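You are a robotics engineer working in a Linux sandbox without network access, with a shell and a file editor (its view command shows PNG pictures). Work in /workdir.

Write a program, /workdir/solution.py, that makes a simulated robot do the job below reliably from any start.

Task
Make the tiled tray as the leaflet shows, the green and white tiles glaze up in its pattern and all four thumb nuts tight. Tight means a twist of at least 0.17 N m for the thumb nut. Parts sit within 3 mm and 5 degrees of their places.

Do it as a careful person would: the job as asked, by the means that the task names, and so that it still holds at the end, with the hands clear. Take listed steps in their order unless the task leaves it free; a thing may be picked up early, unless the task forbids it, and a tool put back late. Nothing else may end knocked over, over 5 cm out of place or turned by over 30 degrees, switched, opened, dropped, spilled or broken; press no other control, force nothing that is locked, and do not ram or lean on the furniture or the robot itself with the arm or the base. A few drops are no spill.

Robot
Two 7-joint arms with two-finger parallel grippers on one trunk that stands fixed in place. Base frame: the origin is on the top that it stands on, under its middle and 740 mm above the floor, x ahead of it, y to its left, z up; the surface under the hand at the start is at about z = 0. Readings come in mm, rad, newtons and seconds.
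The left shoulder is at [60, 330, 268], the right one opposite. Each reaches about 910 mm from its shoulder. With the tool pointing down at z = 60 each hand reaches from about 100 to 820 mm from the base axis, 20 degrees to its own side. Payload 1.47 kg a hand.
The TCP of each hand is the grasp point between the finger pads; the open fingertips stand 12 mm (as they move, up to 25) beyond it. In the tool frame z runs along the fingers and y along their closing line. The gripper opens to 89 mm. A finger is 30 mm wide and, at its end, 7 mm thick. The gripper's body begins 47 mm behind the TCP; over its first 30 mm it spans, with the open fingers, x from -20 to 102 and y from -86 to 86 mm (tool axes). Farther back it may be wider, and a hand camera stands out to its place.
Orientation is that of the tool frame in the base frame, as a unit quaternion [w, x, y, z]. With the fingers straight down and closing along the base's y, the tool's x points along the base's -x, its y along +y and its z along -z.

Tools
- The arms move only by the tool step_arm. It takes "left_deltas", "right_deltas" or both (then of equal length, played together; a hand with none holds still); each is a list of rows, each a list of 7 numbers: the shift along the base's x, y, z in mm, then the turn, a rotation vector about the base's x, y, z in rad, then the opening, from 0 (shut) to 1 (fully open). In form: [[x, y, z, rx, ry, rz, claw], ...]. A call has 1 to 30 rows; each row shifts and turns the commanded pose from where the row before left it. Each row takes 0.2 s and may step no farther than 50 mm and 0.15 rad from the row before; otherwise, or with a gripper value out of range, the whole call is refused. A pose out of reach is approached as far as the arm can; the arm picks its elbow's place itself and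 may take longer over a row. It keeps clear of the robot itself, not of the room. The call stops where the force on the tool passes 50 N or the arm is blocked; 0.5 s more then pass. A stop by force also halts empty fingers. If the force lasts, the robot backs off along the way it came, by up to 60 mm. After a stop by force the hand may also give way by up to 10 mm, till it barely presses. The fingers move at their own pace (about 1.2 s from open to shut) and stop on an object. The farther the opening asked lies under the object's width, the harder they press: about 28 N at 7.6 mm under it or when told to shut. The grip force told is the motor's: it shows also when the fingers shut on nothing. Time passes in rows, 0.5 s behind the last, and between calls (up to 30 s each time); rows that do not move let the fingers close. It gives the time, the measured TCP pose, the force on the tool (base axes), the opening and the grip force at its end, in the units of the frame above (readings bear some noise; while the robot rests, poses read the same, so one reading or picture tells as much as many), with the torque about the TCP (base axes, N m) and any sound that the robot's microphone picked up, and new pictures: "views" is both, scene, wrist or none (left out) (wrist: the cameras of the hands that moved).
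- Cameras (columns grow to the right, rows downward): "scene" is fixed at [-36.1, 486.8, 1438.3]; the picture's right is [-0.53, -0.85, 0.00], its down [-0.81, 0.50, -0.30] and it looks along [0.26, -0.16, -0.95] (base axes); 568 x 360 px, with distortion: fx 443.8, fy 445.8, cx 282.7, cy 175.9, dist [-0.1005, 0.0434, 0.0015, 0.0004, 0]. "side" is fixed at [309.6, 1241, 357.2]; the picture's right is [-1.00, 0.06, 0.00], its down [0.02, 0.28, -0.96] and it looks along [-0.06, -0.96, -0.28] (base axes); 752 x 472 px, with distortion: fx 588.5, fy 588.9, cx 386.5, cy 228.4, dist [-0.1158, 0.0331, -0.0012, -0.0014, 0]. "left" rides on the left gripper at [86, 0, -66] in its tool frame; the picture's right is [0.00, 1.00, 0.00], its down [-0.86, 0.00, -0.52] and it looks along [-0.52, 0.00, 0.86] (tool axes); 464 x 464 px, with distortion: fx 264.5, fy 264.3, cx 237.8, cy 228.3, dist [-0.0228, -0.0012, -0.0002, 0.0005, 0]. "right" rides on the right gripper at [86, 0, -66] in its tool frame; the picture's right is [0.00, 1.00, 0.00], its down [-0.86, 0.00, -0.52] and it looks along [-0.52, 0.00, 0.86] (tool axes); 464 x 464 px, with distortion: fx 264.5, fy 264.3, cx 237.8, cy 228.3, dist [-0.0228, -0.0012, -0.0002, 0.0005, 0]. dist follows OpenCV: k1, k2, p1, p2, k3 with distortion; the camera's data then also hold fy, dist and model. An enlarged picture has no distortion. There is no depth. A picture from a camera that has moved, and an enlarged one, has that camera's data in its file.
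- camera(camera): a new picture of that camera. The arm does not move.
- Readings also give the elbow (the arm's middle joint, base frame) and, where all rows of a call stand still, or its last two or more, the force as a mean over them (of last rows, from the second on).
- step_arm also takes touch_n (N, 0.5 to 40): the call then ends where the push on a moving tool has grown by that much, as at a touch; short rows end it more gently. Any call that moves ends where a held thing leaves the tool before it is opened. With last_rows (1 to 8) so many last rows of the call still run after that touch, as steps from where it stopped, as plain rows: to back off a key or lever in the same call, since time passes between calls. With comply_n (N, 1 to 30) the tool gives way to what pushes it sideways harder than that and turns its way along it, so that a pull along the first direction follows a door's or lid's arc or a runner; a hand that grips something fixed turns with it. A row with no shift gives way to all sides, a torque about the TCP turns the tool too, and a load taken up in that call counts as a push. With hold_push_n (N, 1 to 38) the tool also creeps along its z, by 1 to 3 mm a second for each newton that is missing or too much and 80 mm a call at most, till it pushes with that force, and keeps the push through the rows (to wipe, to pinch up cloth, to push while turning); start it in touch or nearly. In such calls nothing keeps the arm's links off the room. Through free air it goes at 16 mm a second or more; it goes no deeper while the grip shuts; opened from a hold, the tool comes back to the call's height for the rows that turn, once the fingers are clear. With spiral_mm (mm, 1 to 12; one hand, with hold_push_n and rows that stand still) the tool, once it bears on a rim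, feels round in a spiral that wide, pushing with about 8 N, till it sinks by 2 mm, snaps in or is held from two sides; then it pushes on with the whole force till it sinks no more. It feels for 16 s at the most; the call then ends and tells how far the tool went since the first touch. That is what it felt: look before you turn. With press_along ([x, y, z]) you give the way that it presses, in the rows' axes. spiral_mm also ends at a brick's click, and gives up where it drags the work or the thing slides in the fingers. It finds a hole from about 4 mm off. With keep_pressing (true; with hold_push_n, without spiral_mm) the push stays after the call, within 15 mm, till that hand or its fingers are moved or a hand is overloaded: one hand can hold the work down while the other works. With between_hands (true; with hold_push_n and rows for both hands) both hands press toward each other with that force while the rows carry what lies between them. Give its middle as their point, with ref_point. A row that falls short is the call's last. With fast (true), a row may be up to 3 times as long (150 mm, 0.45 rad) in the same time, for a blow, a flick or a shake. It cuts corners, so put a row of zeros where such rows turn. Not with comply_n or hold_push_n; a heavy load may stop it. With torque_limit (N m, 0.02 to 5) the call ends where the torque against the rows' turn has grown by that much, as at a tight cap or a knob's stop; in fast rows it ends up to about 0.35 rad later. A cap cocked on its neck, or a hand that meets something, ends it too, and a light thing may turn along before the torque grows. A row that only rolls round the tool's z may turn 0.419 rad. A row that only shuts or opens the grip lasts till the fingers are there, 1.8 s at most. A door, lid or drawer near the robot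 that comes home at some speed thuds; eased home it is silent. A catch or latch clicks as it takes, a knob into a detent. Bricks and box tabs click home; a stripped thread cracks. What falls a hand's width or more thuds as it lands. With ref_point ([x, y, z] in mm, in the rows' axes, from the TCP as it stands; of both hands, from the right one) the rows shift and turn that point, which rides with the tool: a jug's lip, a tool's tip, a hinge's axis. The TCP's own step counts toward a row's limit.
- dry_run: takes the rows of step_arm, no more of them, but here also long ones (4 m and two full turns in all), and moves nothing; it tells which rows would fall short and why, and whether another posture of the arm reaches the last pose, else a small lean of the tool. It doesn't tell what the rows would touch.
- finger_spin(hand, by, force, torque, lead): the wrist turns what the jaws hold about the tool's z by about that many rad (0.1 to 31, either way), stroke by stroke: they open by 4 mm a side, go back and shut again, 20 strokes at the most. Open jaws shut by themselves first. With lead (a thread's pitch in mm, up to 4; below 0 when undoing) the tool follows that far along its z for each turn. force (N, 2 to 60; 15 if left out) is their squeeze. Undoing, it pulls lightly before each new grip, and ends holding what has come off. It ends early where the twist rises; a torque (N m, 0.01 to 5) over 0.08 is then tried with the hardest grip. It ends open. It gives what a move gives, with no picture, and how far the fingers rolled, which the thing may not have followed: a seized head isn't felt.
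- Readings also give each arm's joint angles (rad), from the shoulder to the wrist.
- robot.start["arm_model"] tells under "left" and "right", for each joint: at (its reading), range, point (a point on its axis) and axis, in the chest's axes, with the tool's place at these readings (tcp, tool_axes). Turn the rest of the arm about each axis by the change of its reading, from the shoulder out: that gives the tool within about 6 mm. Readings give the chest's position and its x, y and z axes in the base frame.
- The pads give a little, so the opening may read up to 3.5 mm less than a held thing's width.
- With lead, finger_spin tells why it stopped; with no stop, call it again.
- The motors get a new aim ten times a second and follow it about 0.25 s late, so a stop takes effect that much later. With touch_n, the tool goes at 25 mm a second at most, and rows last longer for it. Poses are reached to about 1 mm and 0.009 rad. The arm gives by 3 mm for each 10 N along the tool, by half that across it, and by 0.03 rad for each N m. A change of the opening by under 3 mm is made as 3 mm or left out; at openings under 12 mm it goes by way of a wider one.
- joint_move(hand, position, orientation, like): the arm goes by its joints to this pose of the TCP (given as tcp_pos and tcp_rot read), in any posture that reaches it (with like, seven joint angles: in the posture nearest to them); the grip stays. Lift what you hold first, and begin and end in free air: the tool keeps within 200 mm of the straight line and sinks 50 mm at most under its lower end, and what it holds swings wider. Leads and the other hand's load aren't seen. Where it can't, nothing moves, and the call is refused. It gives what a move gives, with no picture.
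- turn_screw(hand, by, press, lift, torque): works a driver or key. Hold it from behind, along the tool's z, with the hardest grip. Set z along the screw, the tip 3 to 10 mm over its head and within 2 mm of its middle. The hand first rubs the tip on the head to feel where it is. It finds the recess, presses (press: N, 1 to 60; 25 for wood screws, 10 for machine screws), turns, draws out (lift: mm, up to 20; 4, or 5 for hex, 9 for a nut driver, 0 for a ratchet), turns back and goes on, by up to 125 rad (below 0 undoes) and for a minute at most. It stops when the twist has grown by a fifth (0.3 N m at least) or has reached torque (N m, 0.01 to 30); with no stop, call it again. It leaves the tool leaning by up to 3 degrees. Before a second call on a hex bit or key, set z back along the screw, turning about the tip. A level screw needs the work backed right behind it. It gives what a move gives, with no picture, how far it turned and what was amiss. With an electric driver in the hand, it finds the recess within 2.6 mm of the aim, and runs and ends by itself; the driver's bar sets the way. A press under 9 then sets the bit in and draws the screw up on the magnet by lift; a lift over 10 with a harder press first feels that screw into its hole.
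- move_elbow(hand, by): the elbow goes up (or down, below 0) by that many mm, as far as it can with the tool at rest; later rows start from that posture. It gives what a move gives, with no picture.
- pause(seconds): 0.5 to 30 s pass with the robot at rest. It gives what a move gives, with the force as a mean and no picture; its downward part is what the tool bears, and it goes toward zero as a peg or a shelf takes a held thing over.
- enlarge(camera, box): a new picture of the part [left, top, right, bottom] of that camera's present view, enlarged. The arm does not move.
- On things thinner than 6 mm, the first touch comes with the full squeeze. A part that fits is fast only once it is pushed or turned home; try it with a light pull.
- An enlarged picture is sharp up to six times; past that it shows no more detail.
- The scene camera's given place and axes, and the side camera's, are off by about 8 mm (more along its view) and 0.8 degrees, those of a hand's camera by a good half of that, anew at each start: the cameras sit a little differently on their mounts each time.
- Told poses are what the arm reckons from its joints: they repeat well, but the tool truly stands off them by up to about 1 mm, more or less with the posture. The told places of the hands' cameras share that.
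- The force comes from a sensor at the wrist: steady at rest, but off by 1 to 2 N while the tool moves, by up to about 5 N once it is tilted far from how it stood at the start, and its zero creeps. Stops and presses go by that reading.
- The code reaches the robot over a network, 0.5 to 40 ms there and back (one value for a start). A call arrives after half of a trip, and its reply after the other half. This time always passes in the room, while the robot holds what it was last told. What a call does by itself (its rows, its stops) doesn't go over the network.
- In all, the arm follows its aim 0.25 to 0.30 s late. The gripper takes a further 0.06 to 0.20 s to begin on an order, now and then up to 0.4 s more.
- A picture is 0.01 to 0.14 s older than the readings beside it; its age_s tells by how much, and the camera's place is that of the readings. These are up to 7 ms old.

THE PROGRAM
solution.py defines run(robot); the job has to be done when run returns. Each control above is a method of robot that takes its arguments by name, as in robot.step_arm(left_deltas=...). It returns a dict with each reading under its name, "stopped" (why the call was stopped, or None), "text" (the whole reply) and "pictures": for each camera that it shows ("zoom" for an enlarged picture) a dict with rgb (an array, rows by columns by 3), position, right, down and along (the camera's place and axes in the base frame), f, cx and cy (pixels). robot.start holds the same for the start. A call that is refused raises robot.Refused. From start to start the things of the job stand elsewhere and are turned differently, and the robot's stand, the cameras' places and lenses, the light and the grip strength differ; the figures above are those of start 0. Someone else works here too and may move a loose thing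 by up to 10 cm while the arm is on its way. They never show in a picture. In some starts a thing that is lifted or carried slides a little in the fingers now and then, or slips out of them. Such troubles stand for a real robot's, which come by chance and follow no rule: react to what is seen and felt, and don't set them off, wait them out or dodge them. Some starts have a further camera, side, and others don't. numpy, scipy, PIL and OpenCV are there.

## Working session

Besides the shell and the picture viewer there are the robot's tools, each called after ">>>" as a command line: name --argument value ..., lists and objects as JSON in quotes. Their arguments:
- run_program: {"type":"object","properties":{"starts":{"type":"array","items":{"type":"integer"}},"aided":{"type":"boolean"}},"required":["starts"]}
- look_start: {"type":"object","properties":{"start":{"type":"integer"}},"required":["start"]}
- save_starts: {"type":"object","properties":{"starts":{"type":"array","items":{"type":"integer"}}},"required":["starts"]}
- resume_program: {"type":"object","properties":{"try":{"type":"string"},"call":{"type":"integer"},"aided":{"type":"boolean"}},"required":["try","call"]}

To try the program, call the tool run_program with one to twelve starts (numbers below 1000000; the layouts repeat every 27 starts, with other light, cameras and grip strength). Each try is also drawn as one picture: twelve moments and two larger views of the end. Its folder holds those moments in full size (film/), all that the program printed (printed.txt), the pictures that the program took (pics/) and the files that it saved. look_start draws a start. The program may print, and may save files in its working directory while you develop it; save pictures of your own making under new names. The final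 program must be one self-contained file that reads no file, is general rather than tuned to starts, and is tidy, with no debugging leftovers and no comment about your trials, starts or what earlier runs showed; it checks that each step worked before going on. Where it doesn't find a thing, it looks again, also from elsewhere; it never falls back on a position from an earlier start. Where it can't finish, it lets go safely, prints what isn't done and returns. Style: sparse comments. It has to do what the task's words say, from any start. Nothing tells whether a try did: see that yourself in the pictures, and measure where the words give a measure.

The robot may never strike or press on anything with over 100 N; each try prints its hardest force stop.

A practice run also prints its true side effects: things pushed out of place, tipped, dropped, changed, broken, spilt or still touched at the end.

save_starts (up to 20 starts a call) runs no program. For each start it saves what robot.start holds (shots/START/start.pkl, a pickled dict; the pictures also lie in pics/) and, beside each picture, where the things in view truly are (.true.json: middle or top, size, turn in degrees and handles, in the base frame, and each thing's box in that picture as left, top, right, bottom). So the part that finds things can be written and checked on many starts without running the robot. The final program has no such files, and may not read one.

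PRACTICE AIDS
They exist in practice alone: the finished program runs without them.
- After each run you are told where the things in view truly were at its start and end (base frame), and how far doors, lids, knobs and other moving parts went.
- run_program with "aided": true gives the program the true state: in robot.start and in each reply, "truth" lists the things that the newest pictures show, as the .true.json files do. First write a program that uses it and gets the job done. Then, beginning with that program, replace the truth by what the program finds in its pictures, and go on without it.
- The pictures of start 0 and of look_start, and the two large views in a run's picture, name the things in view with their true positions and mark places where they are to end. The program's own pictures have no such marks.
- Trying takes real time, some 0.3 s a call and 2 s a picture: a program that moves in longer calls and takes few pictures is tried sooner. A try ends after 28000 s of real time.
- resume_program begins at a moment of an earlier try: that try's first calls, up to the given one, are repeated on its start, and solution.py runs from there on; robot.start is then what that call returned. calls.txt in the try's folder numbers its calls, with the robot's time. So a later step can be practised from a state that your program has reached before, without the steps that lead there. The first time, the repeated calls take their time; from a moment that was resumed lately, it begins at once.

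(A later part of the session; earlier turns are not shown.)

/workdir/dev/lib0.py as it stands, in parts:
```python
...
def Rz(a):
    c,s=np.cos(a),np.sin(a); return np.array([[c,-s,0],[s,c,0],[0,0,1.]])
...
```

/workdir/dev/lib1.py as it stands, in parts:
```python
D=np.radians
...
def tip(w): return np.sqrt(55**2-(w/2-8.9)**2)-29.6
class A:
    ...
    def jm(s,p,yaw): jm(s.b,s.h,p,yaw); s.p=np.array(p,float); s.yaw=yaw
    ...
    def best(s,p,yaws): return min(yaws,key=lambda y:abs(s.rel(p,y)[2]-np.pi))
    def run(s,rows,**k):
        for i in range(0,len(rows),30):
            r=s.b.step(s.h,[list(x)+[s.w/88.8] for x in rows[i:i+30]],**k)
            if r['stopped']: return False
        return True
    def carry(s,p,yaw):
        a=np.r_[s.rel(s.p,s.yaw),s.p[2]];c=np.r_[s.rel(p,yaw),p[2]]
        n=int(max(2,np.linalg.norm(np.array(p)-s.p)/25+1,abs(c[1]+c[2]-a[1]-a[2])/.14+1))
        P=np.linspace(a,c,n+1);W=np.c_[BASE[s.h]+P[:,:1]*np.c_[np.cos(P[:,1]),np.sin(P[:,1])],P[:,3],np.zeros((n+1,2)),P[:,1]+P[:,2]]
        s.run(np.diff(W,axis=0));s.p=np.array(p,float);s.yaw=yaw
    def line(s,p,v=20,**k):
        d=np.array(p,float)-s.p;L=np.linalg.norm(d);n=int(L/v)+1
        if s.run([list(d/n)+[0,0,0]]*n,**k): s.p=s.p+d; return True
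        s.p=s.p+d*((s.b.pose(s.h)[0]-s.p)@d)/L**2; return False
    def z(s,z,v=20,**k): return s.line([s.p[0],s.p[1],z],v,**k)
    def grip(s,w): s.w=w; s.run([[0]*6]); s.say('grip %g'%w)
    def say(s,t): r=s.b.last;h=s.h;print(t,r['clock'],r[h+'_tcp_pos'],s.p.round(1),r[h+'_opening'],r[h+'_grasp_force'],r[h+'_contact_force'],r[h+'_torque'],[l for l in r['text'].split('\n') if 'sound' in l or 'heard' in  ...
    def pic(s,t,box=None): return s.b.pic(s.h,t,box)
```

View /workdir/start0/pics/000_scene.png

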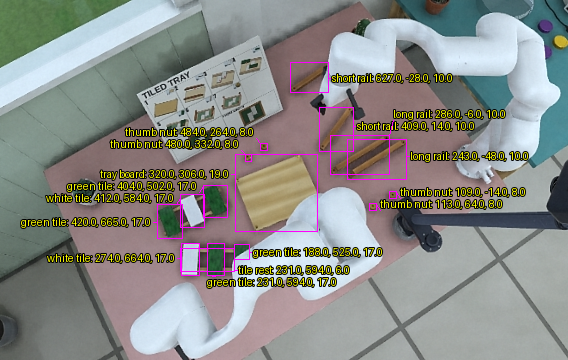

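View /workdir/dev/m0.png

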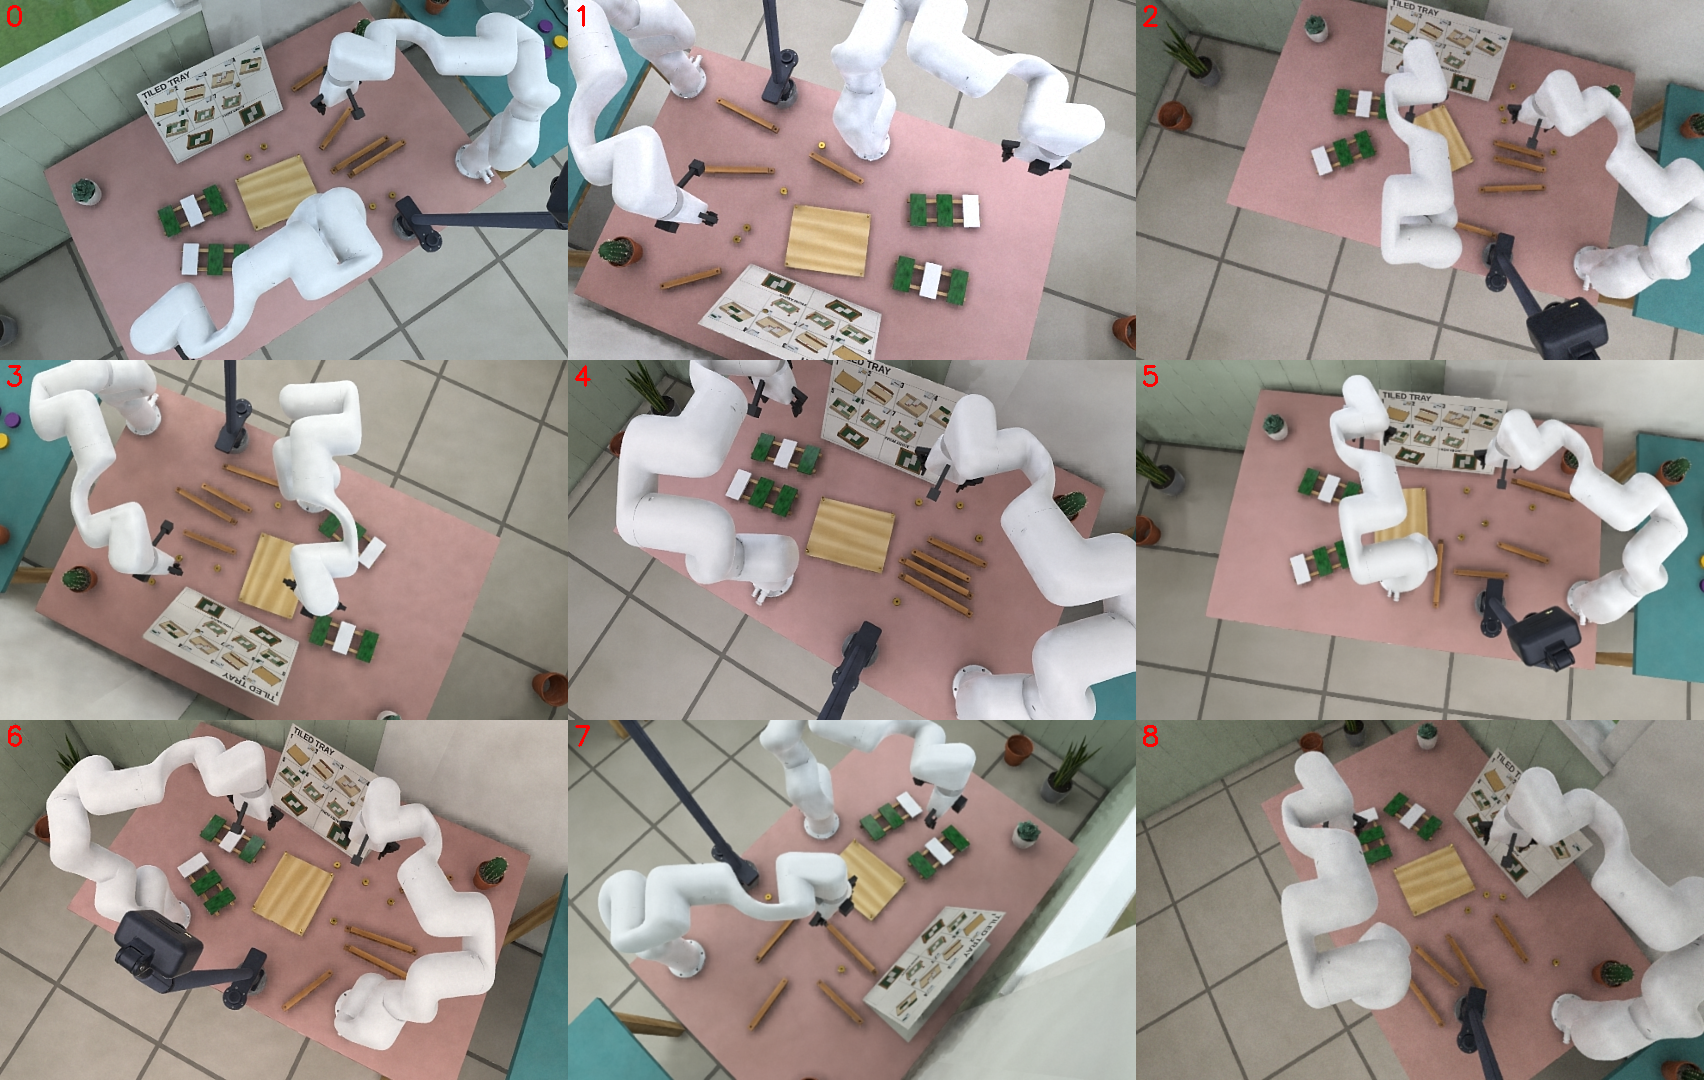

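View /workdir/runs/008_start13/film.png

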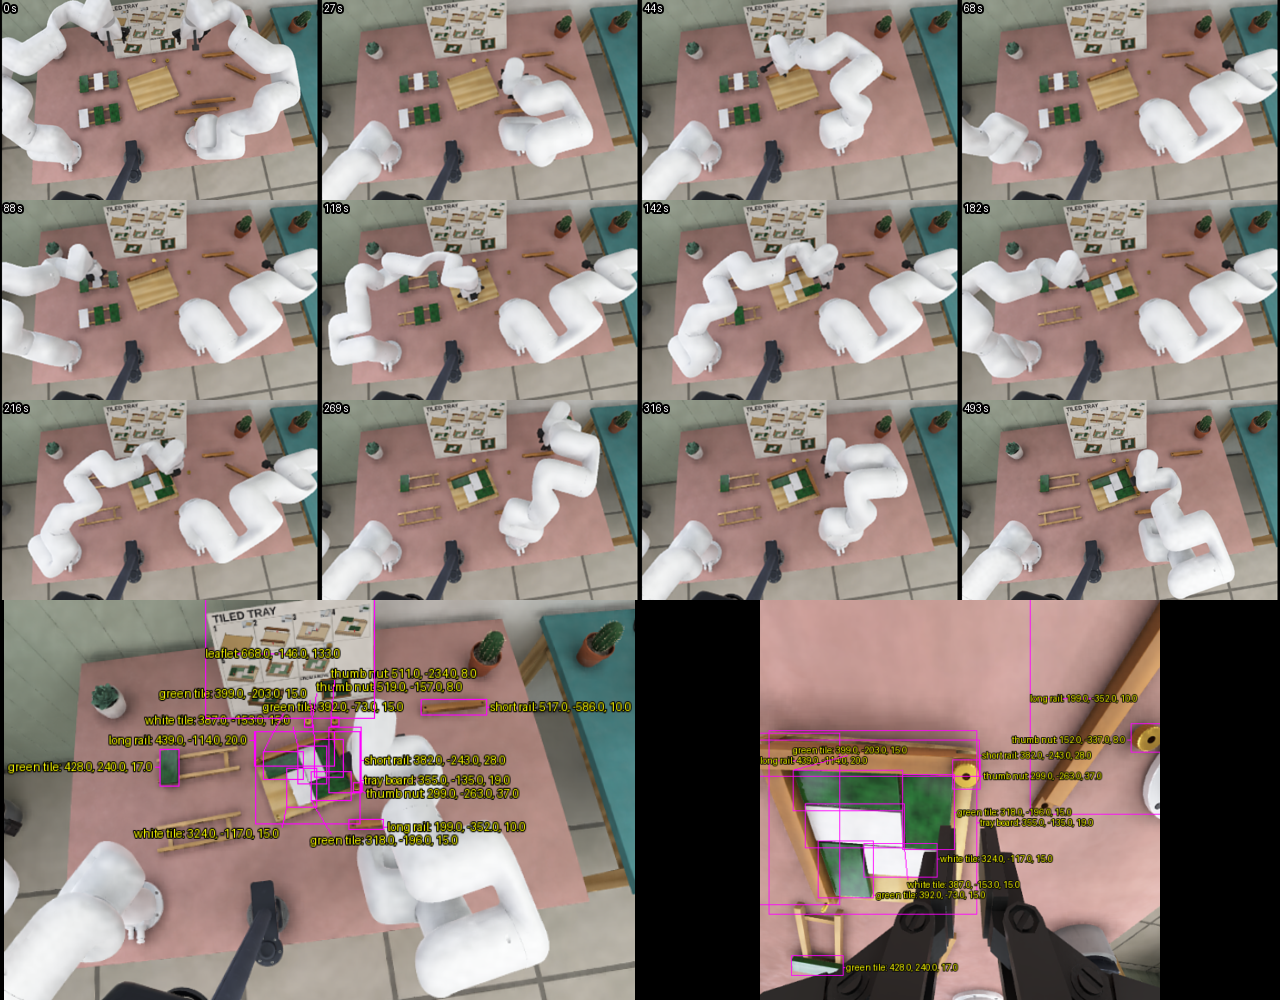

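```bash
cd /workdir && python3 - <<'E'
import pickle,numpy as np
for s in range(27):
    S=pickle.load(open(f'shots/{s}/start.pkl','rb'))
    print(s,np.round(S['left_tcp_pos']),np.round(S['left_joint angles'],1),np.round(S['right_tcp_pos']),np.round(S['right_joint angles'],1),list(S['pictures']),S['chest position'])
print(S['arm_model']['left'])
L=pickle.load(open('runs/008_start13/log.pkl','rb'))
print(L[5]['truth'])
E
```

```text
0 [ 68. 731. 303.] [-1.5 -0.3 -0.   2.1 -0.   1.3  1.6] [385.  69. 315.] [ 0.8  0.1  0.1  1.6 -0.   1.4 -2.2] ['scene', 'right', 'left', 'side'] [0.0, -0.1, 268.0]
1 [ 68. 730. 274.] [-1.5 -0.3 -0.   2.2 -0.   1.2  1.6] [463.  14. 306.] [ 0.5  0.2  0.2  1.6 -0.   1.4 -2.4] ['scene', 'right', 'left', 'side'] [0.0, -0.2, 268.0]
2 [364. 378. 308.] [-0.6 -0.6  0.3  2.3  0.2  1.4  2.8] [390.  40. 290.] [ 0.8  0.1  0.1  1.8 -0.   1.3 -2.3] ['scene', 'right', 'left', 'side'] [-0.1, -0.0, 268.0]
3 [366. 444. 307.] [-0.7 -0.5  0.3  2.3  0.1  1.4  2.6] [461.  30. 289.] [ 0.6  0.2  0.1  1.6 -0.   1.3 -2.4] ['scene', 'right', 'left', 'side'] [0.1, -0.0, 267.9]
4 [438. 468. 288.] [-0.5 -0.3  0.1  2.1  0.   1.3  2.8] [463.  16. 248.] [ 0.5  0.2  0.2  1.7 -0.   1.2 -2.4] ['scene', 'right', 'left', 'side'] [0.0, -0.0, 267.9]
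5 [415. 446. 313.] [-0.6 -0.4  0.2  2.2  0.1  1.3  2.8] [389.  46. 285.] [ 0.8  0.1  0.1  1.8 -0.   1.3 -2.3] ['scene', 'right', 'left', 'side'] [0.1, 0.0, 267.9]
6 [361. 150. 311.] [ 1.1 -0.5 -0.4  2.2 -0.2  1.4 -2.4] [ 435. -157.  271.] [ 1.5 -0.4 -0.9  2.1 -0.3  1.3 -2.5] ['scene', 'right', 'left', 'side'] [-0.1, 0.0, 268.0]
7 [419. 485. 288.] [-0.8 -0.3  0.4  2.2  0.1  1.3  2.6] [387.  60. 305.] [ 0.8  0.1  0.1  1.7 -0.   1.3 -2.3] ['scene', 'right', 'left', 'side'] [-0.1, -0.1, 268.0]
8 [416. 488. 271.] [-1.1 -0.4  0.6  2.2  0.2  1.2  2.6] [462.  32. 291.] [ 0.6  0.2  0.1  1.6 -0.   1.3 -2.4] ['scene', 'right', 'left', 'side'] [-0.0, -0.0, 267.9]
9 [451. 103. 277.] [ 0.5 -0.1  0.1  2.   0.   1.2 -2.6] [ 402. -229.  297.] [ 1.3 -0.7 -0.8  2.2 -0.5  1.4 -2.4] ['scene', 'right', 'left', 'side'] [-0.0, -0.1, 268.0]
10 [ 69. 730. 308.] [-1.5 -0.3 -0.   2.1 -0.   1.3  1.6] [386.  67. 318.] [ 0.8  0.1  0.1  1.6 -0.   1.4 -2.3] ['scene', 'right', 'left', 'side'] [-0.0, -0.1, 267.9]
11 [462.  14. 334.] [ 0.5  0.1  0.2  1.6 -0.   1.4 -2.5] [ 207. -703.  306.] [-1.2 -0.3 -0.   2.1 -0.   1.3  2. ] ['scene', 'right', 'left', 'side'] [0.1, 0.2, 268.1]
12 [376. 270. 293.] [ 1.1 -0.8 -0.7  2.3 -0.5  1.5 -2.5] [389. -42. 292.] [ 0.7 -0.1  0.1  2.   0.   1.3 -2.4] ['scene', 'right', 'left', 'side'] [0.0, -0.1, 267.9]
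13 [519.  26. 254.] [ 0.2  0.3  0.5  1.6 -0.1  1.2 -2.5] [ 486. -328.  244.] [ 1.4 -0.5 -1.2  2.1 -0.5  1.3 -2.7] ['scene', 'right', 'left', 'side'] [-0.1, -0.0, 268.0]
14 [188. 710. 276.] [-1.3 -0.3  0.   2.2  0.   1.2  1.9] [462.  35. 344.] [ 0.6  0.2  0.1  1.4 -0.   1.5 -2.4] ['scene', 'right', 'left', 'side'] [0.0, -0.0, 268.0]
15 [394. 462. 324.] [-1.1 -0.5  0.6  2.2  0.3  1.4  2.5] [462.  29. 270.] [ 0.6  0.2  0.2  1.7 -0.   1.3 -2.4] ['scene', 'right', 'left', 'side'] [0.1, 0.1, 267.8]
16 [429. 343. 280.] [ 0.8 -0.5 -0.7  2.2 -0.3  1.3 -2.9] [390. -33. 315.] [ 0.7 -0.1  0.1  1.9  0.   1.3 -2.4] ['scene', 'right', 'left', 'side'] [0.2, 0.1, 267.9]
17 [424. 510. 345.] [-1.  -0.3  0.4  2.   0.1  1.4  2.6] [389.  50. 277.] [ 0.7  0.1  0.1  1.8 -0.   1.3 -2.3] ['scene', 'right', 'left', 'side'] [-0.1, -0.1, 268.1]
18 [358. 537. 346.] [-0.9 -0.4  0.2  2.1  0.1  1.5  2.4] [461.  32. 306.] [ 0.6  0.2  0.1  1.6 -0.   1.4 -2.4] ['scene', 'right', 'left', 'side'] [0.1, -0.1, 267.7]
19 [359. 156. 326.] [ 1.1 -0.5 -0.4  2.2 -0.2  1.4 -2.4] [ 423. -188.  278.] [ 1.4 -0.5 -0.9  2.2 -0.4  1.3 -2.4] ['scene', 'right', 'left', 'side'] [0.2, 0.1, 268.0]
20 [196. 707. 239.] [-1.2 -0.2 -0.   2.3 -0.   1.1  1.9] [457.  75. 277.] [ 0.7  0.3  0.1  1.5 -0.   1.3 -2.3] ['scene', 'right', 'left', 'side'] [-0.0, 0.0, 268.0]
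21 [426. 479. 244.] [-0.7 -0.3  0.3  2.3  0.1  1.1  2.7] [390.  34. 279.] [ 0.8  0.   0.1  1.8 -0.   1.3 -2.3] ['scene', 'right', 'left', 'side'] [-0.0, 0.0, 268.0]
22 [444. 130. 239.] [ 0.7 -0.1 -0.2  2.1 -0.   1.1 -2.6] [ 367. -283.  312.] [ 1.2 -0.9 -0.7  2.3 -0.5  1.6 -2.4] ['scene', 'right', 'left', 'side'] [0.1, -0.0, 268.0]
23 [432. 474. 242.] [-0.8 -0.3  0.4  2.3  0.1  1.1  2.7] [390.  36. 297.] [ 0.8  0.   0.1  1.8 -0.   1.3 -2.3] ['scene', 'right', 'left', 'side'] [-0.0, -0.0, 268.0]
24 [ 68. 731. 326.] [-1.5 -0.3 -0.   2.  -0.   1.4  1.6] [455.  83. 289.] [ 0.7  0.3  0.1  1.4 -0.   1.4 -2.3] ['scene', 'right', 'left', 'side'] [0.1, -0.0, 268.1]
25 [388. 512. 285.] [-0.6 -0.4  0.1  2.2  0.   1.3  2.6] [388.  54. 319.] [ 0.8  0.1  0.1  1.7 -0.   1.4 -2.3] ['scene', 'right', 'left', 'side'] [0.1, 0.0, 268.2]
26 [379. 266. 290.] [ 1.4 -0.9 -0.8  2.3 -0.6  1.5 -2.3] [386. -65. 344.] [ 0.7 -0.2  0.   1.9  0.   1.4 -2.5] ['scene', 'right', 'left', 'side'] [-0.1, 0.0, 267.9]
{'at': [1.3652, -0.88645, -0.80529, 2.3061, -0.59219, 1.54566, -2.34171], 'range': [[-3.05433, 3.05433], [-2.02458, 2.05949], [-3.05433, 3.05433], [-0.05236, 3.15905], [-3.05433, 3.05433], [-1.65806, 3.10669], [-3.05433, 3.05433]], 'point': [[60.0, 330.0, 0.0], [60.0, 330.0, 0.0], [13.6, 552.3, 185.2], [55.4, 537.5, 213.4], [326.0, 320.6, 268.8], [326.0, 320.6, 268.8], [378.8, 266.1, 171.8]], 'axis': [[0.0, 0.0, -1.0], [0.9789, 0.2042, 0.0], [0.1582, -0.7585, -0.6321], [0.5852, 0.5877, -0.5587], [-0.696, 0.7176, 0.0259], [0.7178, 0.6962, -0.0009], [0.0011, 0.0001, 1.0]], 'slides': [False, False, False, False, False, False, False], 'tcp': [378.6, 266.1, 22.0], 'tool_axes': [[-1.0, 0.0007, 0.0011], [0.0007, 1.0, -0.0001], [-0.0011, -0.0001, -1.0]]}
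[{'name': 'tray board', 'centre': [357.0, -133.0, 19.0], 'size': [240.0, 190.0, 37.0], 'yaw': 104.0, 'tilt': 0, 'foot_top_z': [0.0, 37.0]}, {'name': 'long rail', 'centre': [199.0, -352.0, 10.0], 'size': [240.0, 18.0, 20.0], 'yaw': 88.0, 'tilt': 0, 'foot_top_z': [0.0, 20.0]}, {'name': 'short rail', 'centre': [514.0, -534.0, 10.0], 'size': [190.0, 18.0, 20.0], 'yaw': 90.0, 'tilt': 0, 'foot_top_z': [0.0, 20.0]}, {'name': 'long rail', 'centre': [441.0, -113.0, 51.0], 'size': [240.0, 18.0, 20.0], 'yaw': 104.0, 'tilt': 0, 'foot_top_z': [41.0, 61.0]}, {'name': 'short rail', 'centre': [391.0, -637.0, 10.0], 'size': [190.0, 18.0, 20.0], 'yaw': 55.0, 'tilt': 0, 'foot_top_z': [0.0, 20.0]}, {'name': 'white tile', 'centre': [428.0, 162.0, 17.0], 'size': [100.0, 49.0, 9.0], 'yaw': 2.0, 'tilt': 0, 'foot_top_z': [12.0, 21.0]}, {'name': 'white tile', 'centre': [229.0, 247.0, 17.0], 'size': [100.0, 49.0, 9.0], 'yaw': 4.0, 'tilt': 0, 'foot_top_z': [12.0, 21.0]}, {'name': 'green tile', 'centre': [240.0, 83.0, 17.0], 'size': [100.0, 49.0, 9.0], 'yaw': 4.0, 'tilt': 0, 'foot_top_z': [12.0, 21.0]}, {'name': 'green tile', 'centre': [235.0, 165.0, 17.0], 'size': [100.0, 49.0, 9.0], 'yaw': 4.0, 'tilt': 0, 'foot_top_z': [12.0, 21.0]}, {'name': 'green tile', 'centre': [431.0, 80.0, 17.0], 'size': [100.0, 49.0, 9.0], 'yaw': 2.0, 'tilt': 0, 'foot_top_z': [12.0, 21.0]}, {'name': 'green tile', 'centre': [425.0, 244.0, 17.0], 'size': [100.0, 49.0, 9.0], 'yaw': 2.0, 'tilt': 0, 'foot_top_z': [12.0, 21.0]}, {'name': 'thumb nut', 'centre': [519.0, -157.0, 8.0], 'size': [22.0, 22.0, 16.0], 'yaw': -63.0, 'tilt': 0, 'foot_top_z': [0.0, 16.0]}, {'name': 'thumb nut', 'centre': [511.0, -234.0, 8.0], 'size': [22.0, 22.0, 16.0], 'yaw': 109.0, 'tilt': 0, 'foot_top_z': [0.0, 16.0]}, {'name': 'thumb nut', 'centre': [152.0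, -337.0, 8.0], 'size': [22.0, 22.0, 16.0], 'yaw': 116.0, 'tilt': 0, 'foot_top_z': [0.0, 16.0]}, {'name': 'thumb nut', 'centre': [423.0, -345.0, 8.0], 'size': [22.0, 22.0, 16.0], 'yaw': -17.0, 'tilt': 0, 'foot_top_z': [0.0, 16.0]}, {'name': 'leaflet', 'centre': [668.0, -146.0, 133.0], 'size': [420.0, 193.0, 265.0], 'yaw': -88.0, 'tilt': 0, 'foot_top_z': [0.0, 265.0]}]
```

View /workdir/dev/m1.png

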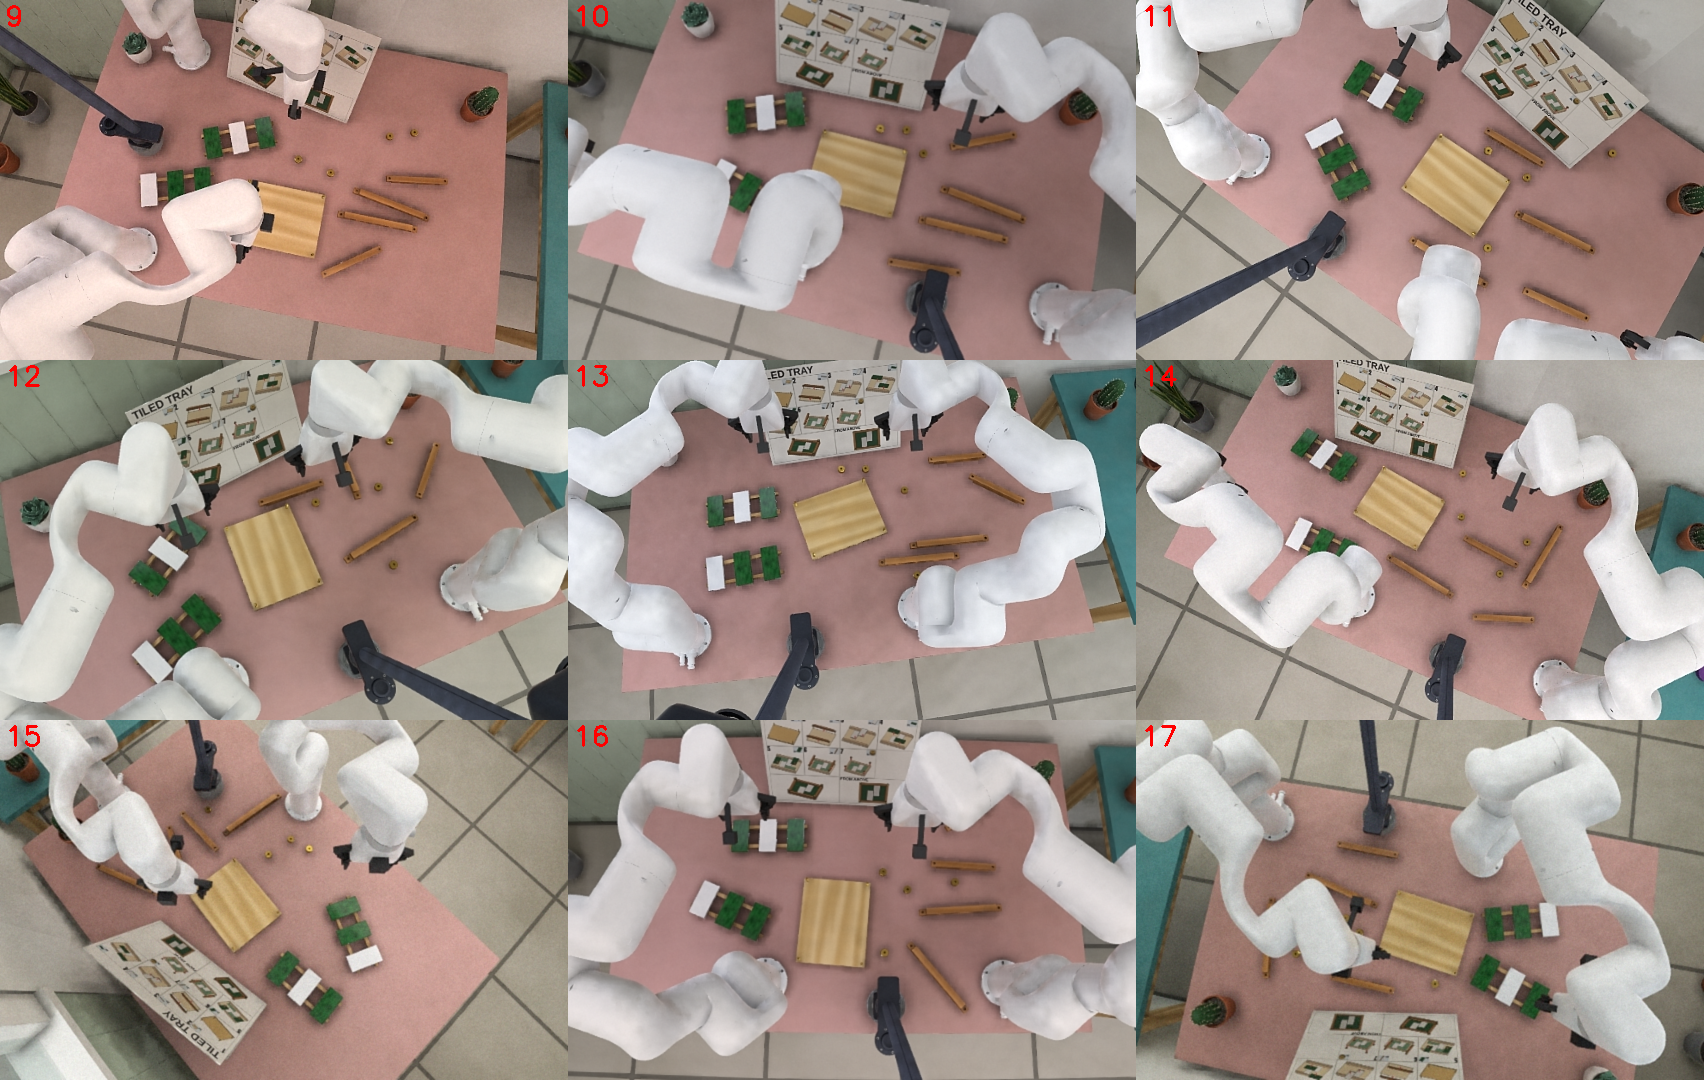

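```bash
cd /workdir && cat > dev/e5.py <<'E'
def job(b,robot):
    L,R=A(b,'left'),A(b,'right')
    def tr(name):
        T=robot.camera(camera='scene')['truth']+robot.camera(camera='left')['truth']
        return [t for t in T if t['name']==name]
    def board(tag):
        t=[t for t in L.pic(tag)['truth'] if t['name']=='tray board'][0]; print('BOARD',tag,t['centre'],t['yaw'],time.time()); return np.array(t['centre'][:2]+[0]),D(t['yaw'])
    R.jm([330,-200,300],D(200))
    L.jm([330,320,280],D(180))
    c,by=board('first')
    for dx,dy,yaw in ((0,-90,120),(0,90,240),(110,0,180)):
        L.jm([330+dx,320+dy,280],D(yaw)); L.pic('cal')
    # top drag with open fingers
    p=c+[40,0,0]
    L.jm(p+[0,0,100],D(180)); L.z(45); L.z(15,1,touch_n=3); L.say('touch'); L.z(L.p[2]-2.5,1); L.say('press')
    L.line(L.p+[10,0,0],3); L.say('drag'); L.line(L.p+[20,0,0],3); L.say('drag'); L.z(150)
    c,by=board('after top drag 30')
    L.carry(c+[0,0,80],L.yaw); L.z(45); L.z(15,1,touch_n=3); L.z(L.p[2]-4,1); L.say('press')
    L.run([[0,0,0,0,0,.03]]*10); L.yaw+=.3; L.say('turn'); L.z(150)
    c,by=board('after top turn 17')
    S=[c+Rz(by)@[u,v,0] for u in(-111,111) for v in(-86,86)]
    s=max(S,key=lambda s:s[0]-.5*s[1])
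    L.grip(25); L.carry(s+[0,0,100],D(180)); L.z(70); L.z(20+25,3,touch_n=3); L.grip(0)
    L.line(L.p+[20,-10,0],3); L.say('stud drag'); c,by=board('after stud drag 20,-10')
    L.run([[0,0,0,0,0,.03]]*10); L.yaw+=.3; L.say('stud turn'); c,by=board('after stud turn 17')
    L.line(L.p+[25,-40,0],3); L.say('stud drag'); L.grip(25); L.z(150); c,by=board('after stud drag 25,-40')
    t=max(tr('green tile'),key=lambda t:t['centre'][0]+t['centre'][1]); x,y,_=t['centre']; yaw=L.best([x,y],[D(t['yaw']),D(t['yaw']+180)])
    zt=14+tip(48)
    L.grip(66); L.jm([x,y,120],yaw); L.z(zt+15); L.z(zt,5); L.grip(40); L.pic('held'); L.z(zt+45); L.carry(c+[0,0,zt+45],L.yaw); L.pic('over'); L.z(zt+6); L.z(zt-5,.8,touch_n=2.5); L.grip(60); L.z(90)
    def tile(tag):
        T=L.pic(tag)['truth']; t=min([t for t in T if t['name']=='green tile'],key=lambda t:np.linalg.norm(t['centre']-c)); print('TILE',tag,t['centre'],t['yaw'],[(t['centre'],t['yaw']) for t in T if t['name']=='tray board'])
    tile('laid')
    for w,d in((0,[10,0,0]),(30,[0,10,0])):
        L.grip(w); L.z(19+tip(w)+6); L.z(19+tip(w)-3,.8,touch_n=2.5); L.z(L.p[2]-1,1); L.say('press'); L.line(L.p+d,2); L.say('drag'); L.z(90); tile(str(d))
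    L.z(200)
E
cat dev/lib0.py dev/kin0.py dev/lib1.py dev/e5.py > solution.py
```

```text
(no output)
```

>>> run_program --starts '[5,23]' --aided true

```text
start 5: the program crashed; ended at 0 s after 0 calls; force stops 0; side effects: none; picture: runs/009_start5/film.png
truly, at the start (base frame, mm): tray board middle [253.0, 343.0, 19.0], turned 10.0 degrees; long rail middle [85.0, 187.0, 10.0], turned -178.0 degrees; short rail middle [192.0, -101.0, 10.0], turned 78.0 degrees; long rail middle [437.0, -157.0, 10.0], turned -100.0 degrees; short rail middle [99.0, 39.0, 10.0], turned 93.0 degrees; white tile middle [339.0, 619.0, 17.0], turned -12.0 degrees; white tile middle [33.0, 666.0, 17.0], turned 27.0 degrees; green tile middle [108.0, 520.0, 17.0], turned 27.0 degrees; green tile middle [70.0, 593.0, 17.0], turned 27.0 degrees; green tile middle [321.0, 539.0, 17.0], turned -12.0 degrees; green tile middle [356.0, 699.0, 17.0], turned -12.0 degrees; thumb nut middle [396.0, 121.0, 8.0], turned 111.0 degrees; thumb nut middle [364.0, -122.0, 8.0], turned 116.0 degrees; thumb nut middle [221.0, 121.0, 8.0], turned -148.0 degrees; thumb nut middle [282.0, 41.0, 8.0], turned -162.0 degrees; leaflet middle [563.0, 243.0, 133.0], turned -88.0 degrees
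truly, at the end (base frame, mm): tray board middle [253.0, 343.0, 19.0], turned 10.0 degrees; long rail middle [85.0, 187.0, 10.0], turned -178.0 degrees; short rail middle [192.0, -101.0, 10.0], turned 78.0 degrees; long rail middle [437.0, -157.0, 10.0], turned -100.0 degrees; short rail middle [99.0, 39.0, 10.0], turned 93.0 degrees; white tile middle [339.0, 619.0, 17.0], turned -12.0 degrees; white tile middle [33.0, 666.0, 17.0], turned 27.0 degrees; green tile middle [108.0, 520.0, 17.0], turned 27.0 degrees; green tile middle [70.0, 593.0, 17.0], turned 27.0 degrees; green tile middle [321.0, 539.0, 17.0], turned -12.0 degrees; green tile middle [356.0, 699.0, 17.0], turned -12.0 degrees; thumb nut middle [396.0, 121.0, 8.0], turned 111.0 degrees; thumb nut middle [364.0, -122.0, 8.0], turned 116.0 degrees; thumb nut middle [221.0, 121.0, 8.0], turned -148.0 degrees; thumb nut middle [282.0, 41.0, 8.0], turned -162.0 degrees; leaflet middle [563.0, 243.0, 133.0], turned -88.0 degrees
Traceback (most recent call last):
KeyError: 'run'

start 23: the program crashed; ended at 0 s after 0 calls; force stops 0; side effects: none; picture: runs/009_start23/film.png
truly, at the start (base frame, mm): tray board middle [284.0, 308.0, 19.0], turned 158.0 degrees; long rail middle [169.0, 10.0, 10.0], turned 84.0 degrees; short rail middle [351.0, -38.0, 10.0], turned -82.0 degrees; long rail middle [268.0, -36.0, 10.0], turned -84.0 degrees; short rail middle [586.0, -52.0, 10.0], turned 58.0 degrees; white tile middle [449.0, 578.0, 17.0], turned 7.0 degrees; white tile middle [133.0, 660.0, 17.0], turned 36.0 degrees; green tile middle [230.0, 528.0, 17.0], turned 36.0 degrees; green tile middle [182.0, 594.0, 17.0], turned 36.0 degrees; green tile middle [459.0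, 497.0, 17.0], turned 7.0 degrees; green tile middle [439.0, 660.0, 17.0], turned 7.0 degrees; thumb nut middle [429.0, -23.0, 8.0], turned -153.0 degrees; thumb nut middle [465.0, -193.0, 8.0], turned -88.0 degrees; thumb nut middle [233.0, 130.0, 8.0], turned -66.0 degrees; thumb nut middle [286.0, 143.0, 8.0], turned 57.0 degrees; tile rest middle [449.0, 578.0, 6.0], turned -83.0 degrees
truly, at the end (base frame, mm): tray board middle [284.0, 308.0, 19.0], turned 158.0 degrees; long rail middle [169.0, 10.0, 10.0], turned 84.0 degrees; short rail middle [351.0, -38.0, 10.0], turned -82.0 degrees; long rail middle [268.0, -36.0, 10.0], turned -84.0 degrees; short rail middle [586.0, -52.0, 10.0], turned 58.0 degrees; white tile middle [449.0, 578.0, 17.0], turned 7.0 degrees; white tile middle [133.0, 660.0, 17.0], turned 36.0 degrees; green tile middle [230.0, 528.0, 17.0], turned 36.0 degrees; green tile middle [182.0, 594.0, 17.0], turned 36.0 degrees; green tile middle [459.0, 497.0, 17.0], turned 7.0 degrees; green tile middle [439.0, 660.0, 17.0], turned 7.0 degrees; thumb nut middle [429.0, -23.0, 8.0], turned -153.0 degrees; thumb nut middle [465.0, -193.0, 8.0], turned -88.0 degrees; thumb nut middle [233.0, 130.0, 8.0], turned -66.0 degrees; thumb nut middle [286.0, 143.0, 8.0], turned 57.0 degrees; tile rest middle [449.0, 578.0, 6.0], turned -83.0 degrees
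Traceback (most recent call last):
KeyError: 'run'
```

```bash
cd /workdir; ls runs
```

```text
002_start1
004_start25
005_start13
006_start13
007_start13
008_start13
009_start23
009_start5
```

```bash
cd /workdir && head -4 dev/e4.py >> dev/lib1.py && cat dev/lib0.py dev/kin0.py dev/lib1.py dev/e5.py > solution.py
```

```text
(no output)
```

>>> run_program --starts '[5,23]' --aided true

```text
start 5: the program ran to its end; ended at 101 s after 68 calls; force stops 0; side effects: none; picture: runs/010_start5/film.png
truly, at the start (base frame, mm): tray board middle [253.0, 343.0, 19.0], turned 10.0 degrees; long rail middle [85.0, 187.0, 10.0], turned -178.0 degrees; short rail middle [192.0, -101.0, 10.0], turned 78.0 degrees; long rail middle [437.0, -157.0, 10.0], turned -100.0 degrees; short rail middle [99.0, 39.0, 10.0], turned 93.0 degrees; white tile middle [339.0, 619.0, 17.0], turned -12.0 degrees; white tile middle [33.0, 666.0, 17.0], turned 27.0 degrees; green tile middle [108.0, 520.0, 17.0], turned 27.0 degrees; green tile middle [70.0, 593.0, 17.0], turned 27.0 degrees; green tile middle [321.0, 539.0, 17.0], turned -12.0 degrees; green tile middle [356.0, 699.0, 17.0], turned -12.0 degrees; thumb nut middle [396.0, 121.0, 8.0], turned 111.0 degrees; thumb nut middle [364.0, -122.0, 8.0], turned 116.0 degrees; thumb nut middle [221.0, 121.0, 8.0], turned -148.0 degrees; thumb nut middle [282.0, 41.0, 8.0], turned -162.0 degrees; leaflet middle [563.0, 243.0, 133.0], turned -88.0 degrees
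truly, at the end (base frame, mm): tray board middle [333.0, 302.0, 19.0], turned 6.0 degrees; long rail middle [85.0, 187.0, 10.0], turned -178.0 degrees; short rail middle [192.0, -101.0, 10.0], turned 78.0 degrees; long rail middle [437.0, -157.0, 10.0], turned -100.0 degrees; short rail middle [99.0, 39.0, 10.0], turned 93.0 degrees; white tile middle [339.0, 619.0, 17.0], turned -12.0 degrees; white tile middle [33.0, 666.0, 17.0], turned 27.0 degrees; green tile middle [108.0, 520.0, 17.0], turned 27.0 degrees; green tile middle [70.0, 593.0, 17.0], turned 27.0 degrees; green tile middle [321.0, 539.0, 17.0], turned -12.0 degrees; green tile middle [343.0, 312.0, 15.0], turned -12.0 degrees; thumb nut middle [396.0, 121.0, 8.0], turned 111.0 degrees; thumb nut middle [364.0, -122.0, 8.0], turned 116.0 degrees; thumb nut middle [221.0, 121.0, 8.0], turned -148.0 degrees; thumb nut middle [282.0, 41.0, 8.0], turned -162.0 degrees; leaflet middle [583.0, 233.0, 133.0], turned -89.0 degrees
 49.9 [407.6, 277.8, 45.3] [407.2 277.6  45. ] 5.6 27.1 [-0.2, 0.5, 0.2] [-0.08, -0.06, 0.0] []
stud drag 52.0 [427.4, 268.2, 45.2] [427.2 267.6  45. ] 5.6 26.8 [-1.5, 0.8, 0.4] [0.01, 0.02, 0.02] []
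BOARD after stud drag 20,-10 [301.0, 332.0, 19.0] 11.0 1798957651.0594165
stud turn 54.6 [427.7, 267.9, 45.1] [427.2 267.6  45. ] 5.6 27.4 [0.0, 0.7, 0.3] [-0.07, 0.02, 0.0] []
BOARD after stud turn 17 [301.0, 332.0, 19.0] 11.0 1798957655.3735492
stud drag 58.4 [453.0, 227.7, 45.2] [452.2 227.6  45. ] 5.6 27.1 [-1.2, 1.1, 0.3] [-0.06, -0.15, 0.05] []
grip 25 59.5 [453.0, 227.6, 45.3] [452.2 227.6  45. ] 24.8 0.0 [-0.4, 0.6, 0.6] [-0.09, -0.06, 0.0] []
BOARD after stud drag 25,-40 [333.0, 302.0, 19.0] 6.0 1798957664.030723
grip 66 62.6 [453.1, 228.1, 150.7] [452.2 227.6 150. ] 65.5 0.1 [0.0, 0.2, -0.1] [-0.03, 0.01, 0.0] []
jm [356. 699. 120.] [-0.89  0.15  0.    2.19  0.    0.8  -1.1 ] [-0.874, 0.155, -0.024, 2.185, 0.012, 0.799, -1.114] 2.6 None
grip 40 69.3 [355.8, 698.9, 37.4] [356.  699.   37.3] 48.8 24.2 [-0.3, 0.2, 0.6] [-0.11, -0.01, 0.0] []
STOP stopped in row 12 (left hand): the force on the tool changed by as much as was asked; the commanded pose now lies on the row's line, as far along as the tool got
grip 60 79.3 [333.3, 301.6, 35.7] [333.  302.   35.7] 60.5 0.0 [-0.1, 0.4, 0.3] [-0.07, -0.01, 0.01] []
TILE laid [334.0, 302.0, 15.0] -12.0 [([333.0, 302.0, 19.0], 6.0)]
grip 0 82.2 [332.9, 301.6, 90.0] [333. 302.  90.] 0.0 22.2 [-0.2, 0.5, 0.2] [-0.09, -0.03, 0.01] []
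STOP stopped in row 11 (left hand): the force on the tool changed by as much as was asked; the commanded pose now lies on the row's line, as far along as the tool got
press 87.0 [332.9, 301.7, 43.0] [333. 302.  42.] 0.0 22.1 [-1.6, 0.3, 3.2] [-0.07, -0.01, 0.01] []
drag 88.7 [342.5, 302.5, 43.2] [343. 302.  42.] 0.0 21.9 [-2.3, 0.3, 4.2] [-0.08, 0.01, -0.01] []
TILE [10, 0, 0] [342.0, 303.0, 15.0] -12.0 [([333.0, 302.0, 19.0], 6.0)]
grip 30 91.2 [343.0, 301.5, 90.1] [343. 302.  90.] 30.1 0.0 [-0.2, 0.5, 0.1] [-0.08, -0.02, 0.0] []
STOP stopped in row 12 (left hand): the force on the tool changed by as much as was asked; the commanded pose now lies on the row's line, as far along as the tool got
press 95.9 [343.3, 302.0, 43.8] [343.  302.   42.9] 30.1 0.0 [-0.2, 0.4, 2.9] [-0.05, 0.11, 0.0] []
drag 97.7 [344.1, 311.7, 43.6] [343.  312.   42.9] 30.1 0.1 [0.2, -1.3, 3.1] [-0.07, 0.05, 0.01] []
TILE [0, 10, 0] [343.0, 312.0, 15.0] -12.0 [([333.0, 302.0, 19.0], 6.0)]
real 111.65436506271362

start 23: the program ran to its end; ended at 103 s after 68 calls; force stops 0; side effects: none; picture: runs/010_start23/film.png
truly, at the start (base frame, mm): tray board middle [284.0, 308.0, 19.0], turned 158.0 degrees; long rail middle [169.0, 10.0, 10.0], turned 84.0 degrees; short rail middle [351.0, -38.0, 10.0], turned -82.0 degrees; long rail middle [268.0, -36.0, 10.0], turned -84.0 degrees; short rail middle [586.0, -52.0, 10.0], turned 58.0 degrees; white tile middle [449.0, 578.0, 17.0], turned 7.0 degrees; white tile middle [133.0, 660.0, 17.0], turned 36.0 degrees; green tile middle [230.0, 528.0, 17.0], turned 36.0 degrees; green tile middle [182.0, 594.0, 17.0], turned 36.0 degrees; green tile middle [459.0, 497.0, 17.0], turned 7.0 degrees; green tile middle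 [439.0, 660.0, 17.0], turned 7.0 degrees; thumb nut middle [429.0, -23.0, 8.0], turned -153.0 degrees; thumb nut middle [465.0, -193.0, 8.0], turned -88.0 degrees; thumb nut middle [233.0, 130.0, 8.0], turned -66.0 degrees; thumb nut middle [286.0, 143.0, 8.0], turned 57.0 degrees; tile rest middle [449.0, 578.0, 6.0], turned -83.0 degrees
truly, at the end (base frame, mm): tray board middle [353.0, 256.0, 19.0], turned 160.0 degrees; long rail middle [169.0, 10.0, 10.0], turned 84.0 degrees; short rail middle [351.0, -38.0, 10.0], turned -82.0 degrees; long rail middle [268.0, -36.0, 10.0], turned -84.0 degrees; short rail middle [586.0, -52.0, 10.0], turned 58.0 degrees; white tile middle [449.0, 578.0, 17.0], turned 7.0 degrees; white tile middle [133.0, 660.0, 17.0], turned 36.0 degrees; green tile middle [230.0, 528.0, 17.0], turned 36.0 degrees; green tile middle [182.0, 594.0, 17.0], turned 36.0 degrees; green tile middle [459.0, 497.0, 17.0], turned 7.0 degrees; green tile middle [362.0, 265.0, 15.0], turned 7.0 degrees; thumb nut middle [429.0, -23.0, 8.0], turned -153.0 degrees; thumb nut middle [465.0, -193.0, 8.0], turned -88.0 degrees; thumb nut middle [233.0, 130.0, 8.0], turned -66.0 degrees; thumb nut middle [286.0, 143.0, 8.0], turned 57.0 degrees; leaflet middle [642.0, 364.0, 133.0], turned -87.0 degrees
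, 186.6, 44.7] [383.7 186.7  45. ] 5.5 26.9 [-0.1, 0.0, 0.1] [0.01, 0.0, 0.0] []
stud drag 52.1 [403.9, 177.4, 44.7] [403.7 176.7  45. ] 5.5 27.2 [-1.3, 1.1, 1.6] [0.08, 0.03, -0.02] []
BOARD after stud drag 20,-10 [326.0, 295.0, 19.0] 161.0 1798957652.5418887
stud turn 54.8 [404.3, 177.0, 44.7] [403.7 176.7  45. ] 5.5 27.3 [-0.2, 0.5, 0.1] [-0.03, -0.02, -0.01] []
BOARD after stud turn 17 [326.0, 294.0, 19.0] 161.0 1798957656.768313
stud drag 58.5 [429.5, 137.2, 44.1] [428.7 136.7  45. ] 5.5 27.2 [0.0, 0.2, 0.0] [0.03, 0.05, 0.02] []
grip 25 59.7 [429.9, 137.0, 44.5] [428.7 136.7  45. ] 24.8 0.1 [-0.1, -0.3, 0.1] [0.02, -0.02, 0.01] []
BOARD after stud drag 25,-40 [353.0, 256.0, 19.0] 160.0 1798957664.6419194
grip 66 63.1 [429.4, 137.2, 149.9] [428.7 136.7 150. ] 65.5 0.1 [-0.1, 0.0, -0.1] [-0.01, -0.02, 0.01] []
jm [439. 660. 120.] [-0.72  0.24  0.    2.07  0.    0.83 -0.59] [-0.672, 0.243, -0.045, 2.066, 0.016, 0.834, -0.606] 3.1 None
grip 40 71.1 [439.1, 660.7, 37.3] [439.  660.   37.3] 48.8 24.2 [0.2, 0.2, 0.4] [0.01, 0.02, -0.02] []
STOP stopped in row 12 (left hand): the force on the tool changed by as much as was asked; the commanded pose now lies on the row's line, as far along as the tool got
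grip 60 81.5 [353.2, 256.2, 35.1] [353.  256.   35.2] 60.5 0.0 [0.3, 0.0, -0.1] [-0.01, 0.04, 0.0] []
TILE laid [353.0, 256.0, 15.0] 7.0 [([353.0, 256.0, 19.0], 160.0)]
grip 0 84.2 [352.8, 255.9, 90.2] [353. 256.  90.] 0.0 21.8 [-0.1, -0.1, -0.1] [0.0, -0.03, 0.01] []
STOP stopped in row 11 (left hand): the force on the tool changed by as much as was asked; the commanded pose now lies on the row's line, as far along as the tool got
press 89.0 [352.9, 255.9, 43.4] [353.  256.   42.4] 0.0 21.9 [-1.2, 0.3, 3.3] [-0.01, 0.01, 0.02] []
drag 90.8 [362.5, 256.4, 43.4] [363.  256.   42.4] 0.0 21.7 [-2.1, 0.2, 3.6] [-0.03, -0.02, -0.01] []
TILE [10, 0, 0] [362.0, 256.0, 15.0] 7.0 [([353.0, 256.0, 19.0], 160.0)]
grip 30 93.4 [363.1, 255.8, 90.1] [363. 256.  90.] 30.0 0.2 [-0.1, -0.1, -0.2] [0.0, -0.02, 0.01] []
STOP stopped in row 10 (left hand): the force on the tool changed by as much as was asked; the commanded pose now lies on the row's line, as far along as the tool got
press 97.9 [363.6, 256.0, 44.0] [363.  256.   43.1] 30.0 0.0 [-0.4, -0.1, 2.5] [0.04, 0.04, 0.0] []
drag 99.7 [363.5, 266.1, 43.9] [363.  266.   43.1] 30.0 0.0 [-1.0, -1.6, 3.3] [-0.04, -0.01, 0.0] []
TILE [0, 10, 0] [362.0, 265.0, 15.0] 7.0 [([353.0, 256.0, 19.0], 160.0)]
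real 110.62244629859924
```

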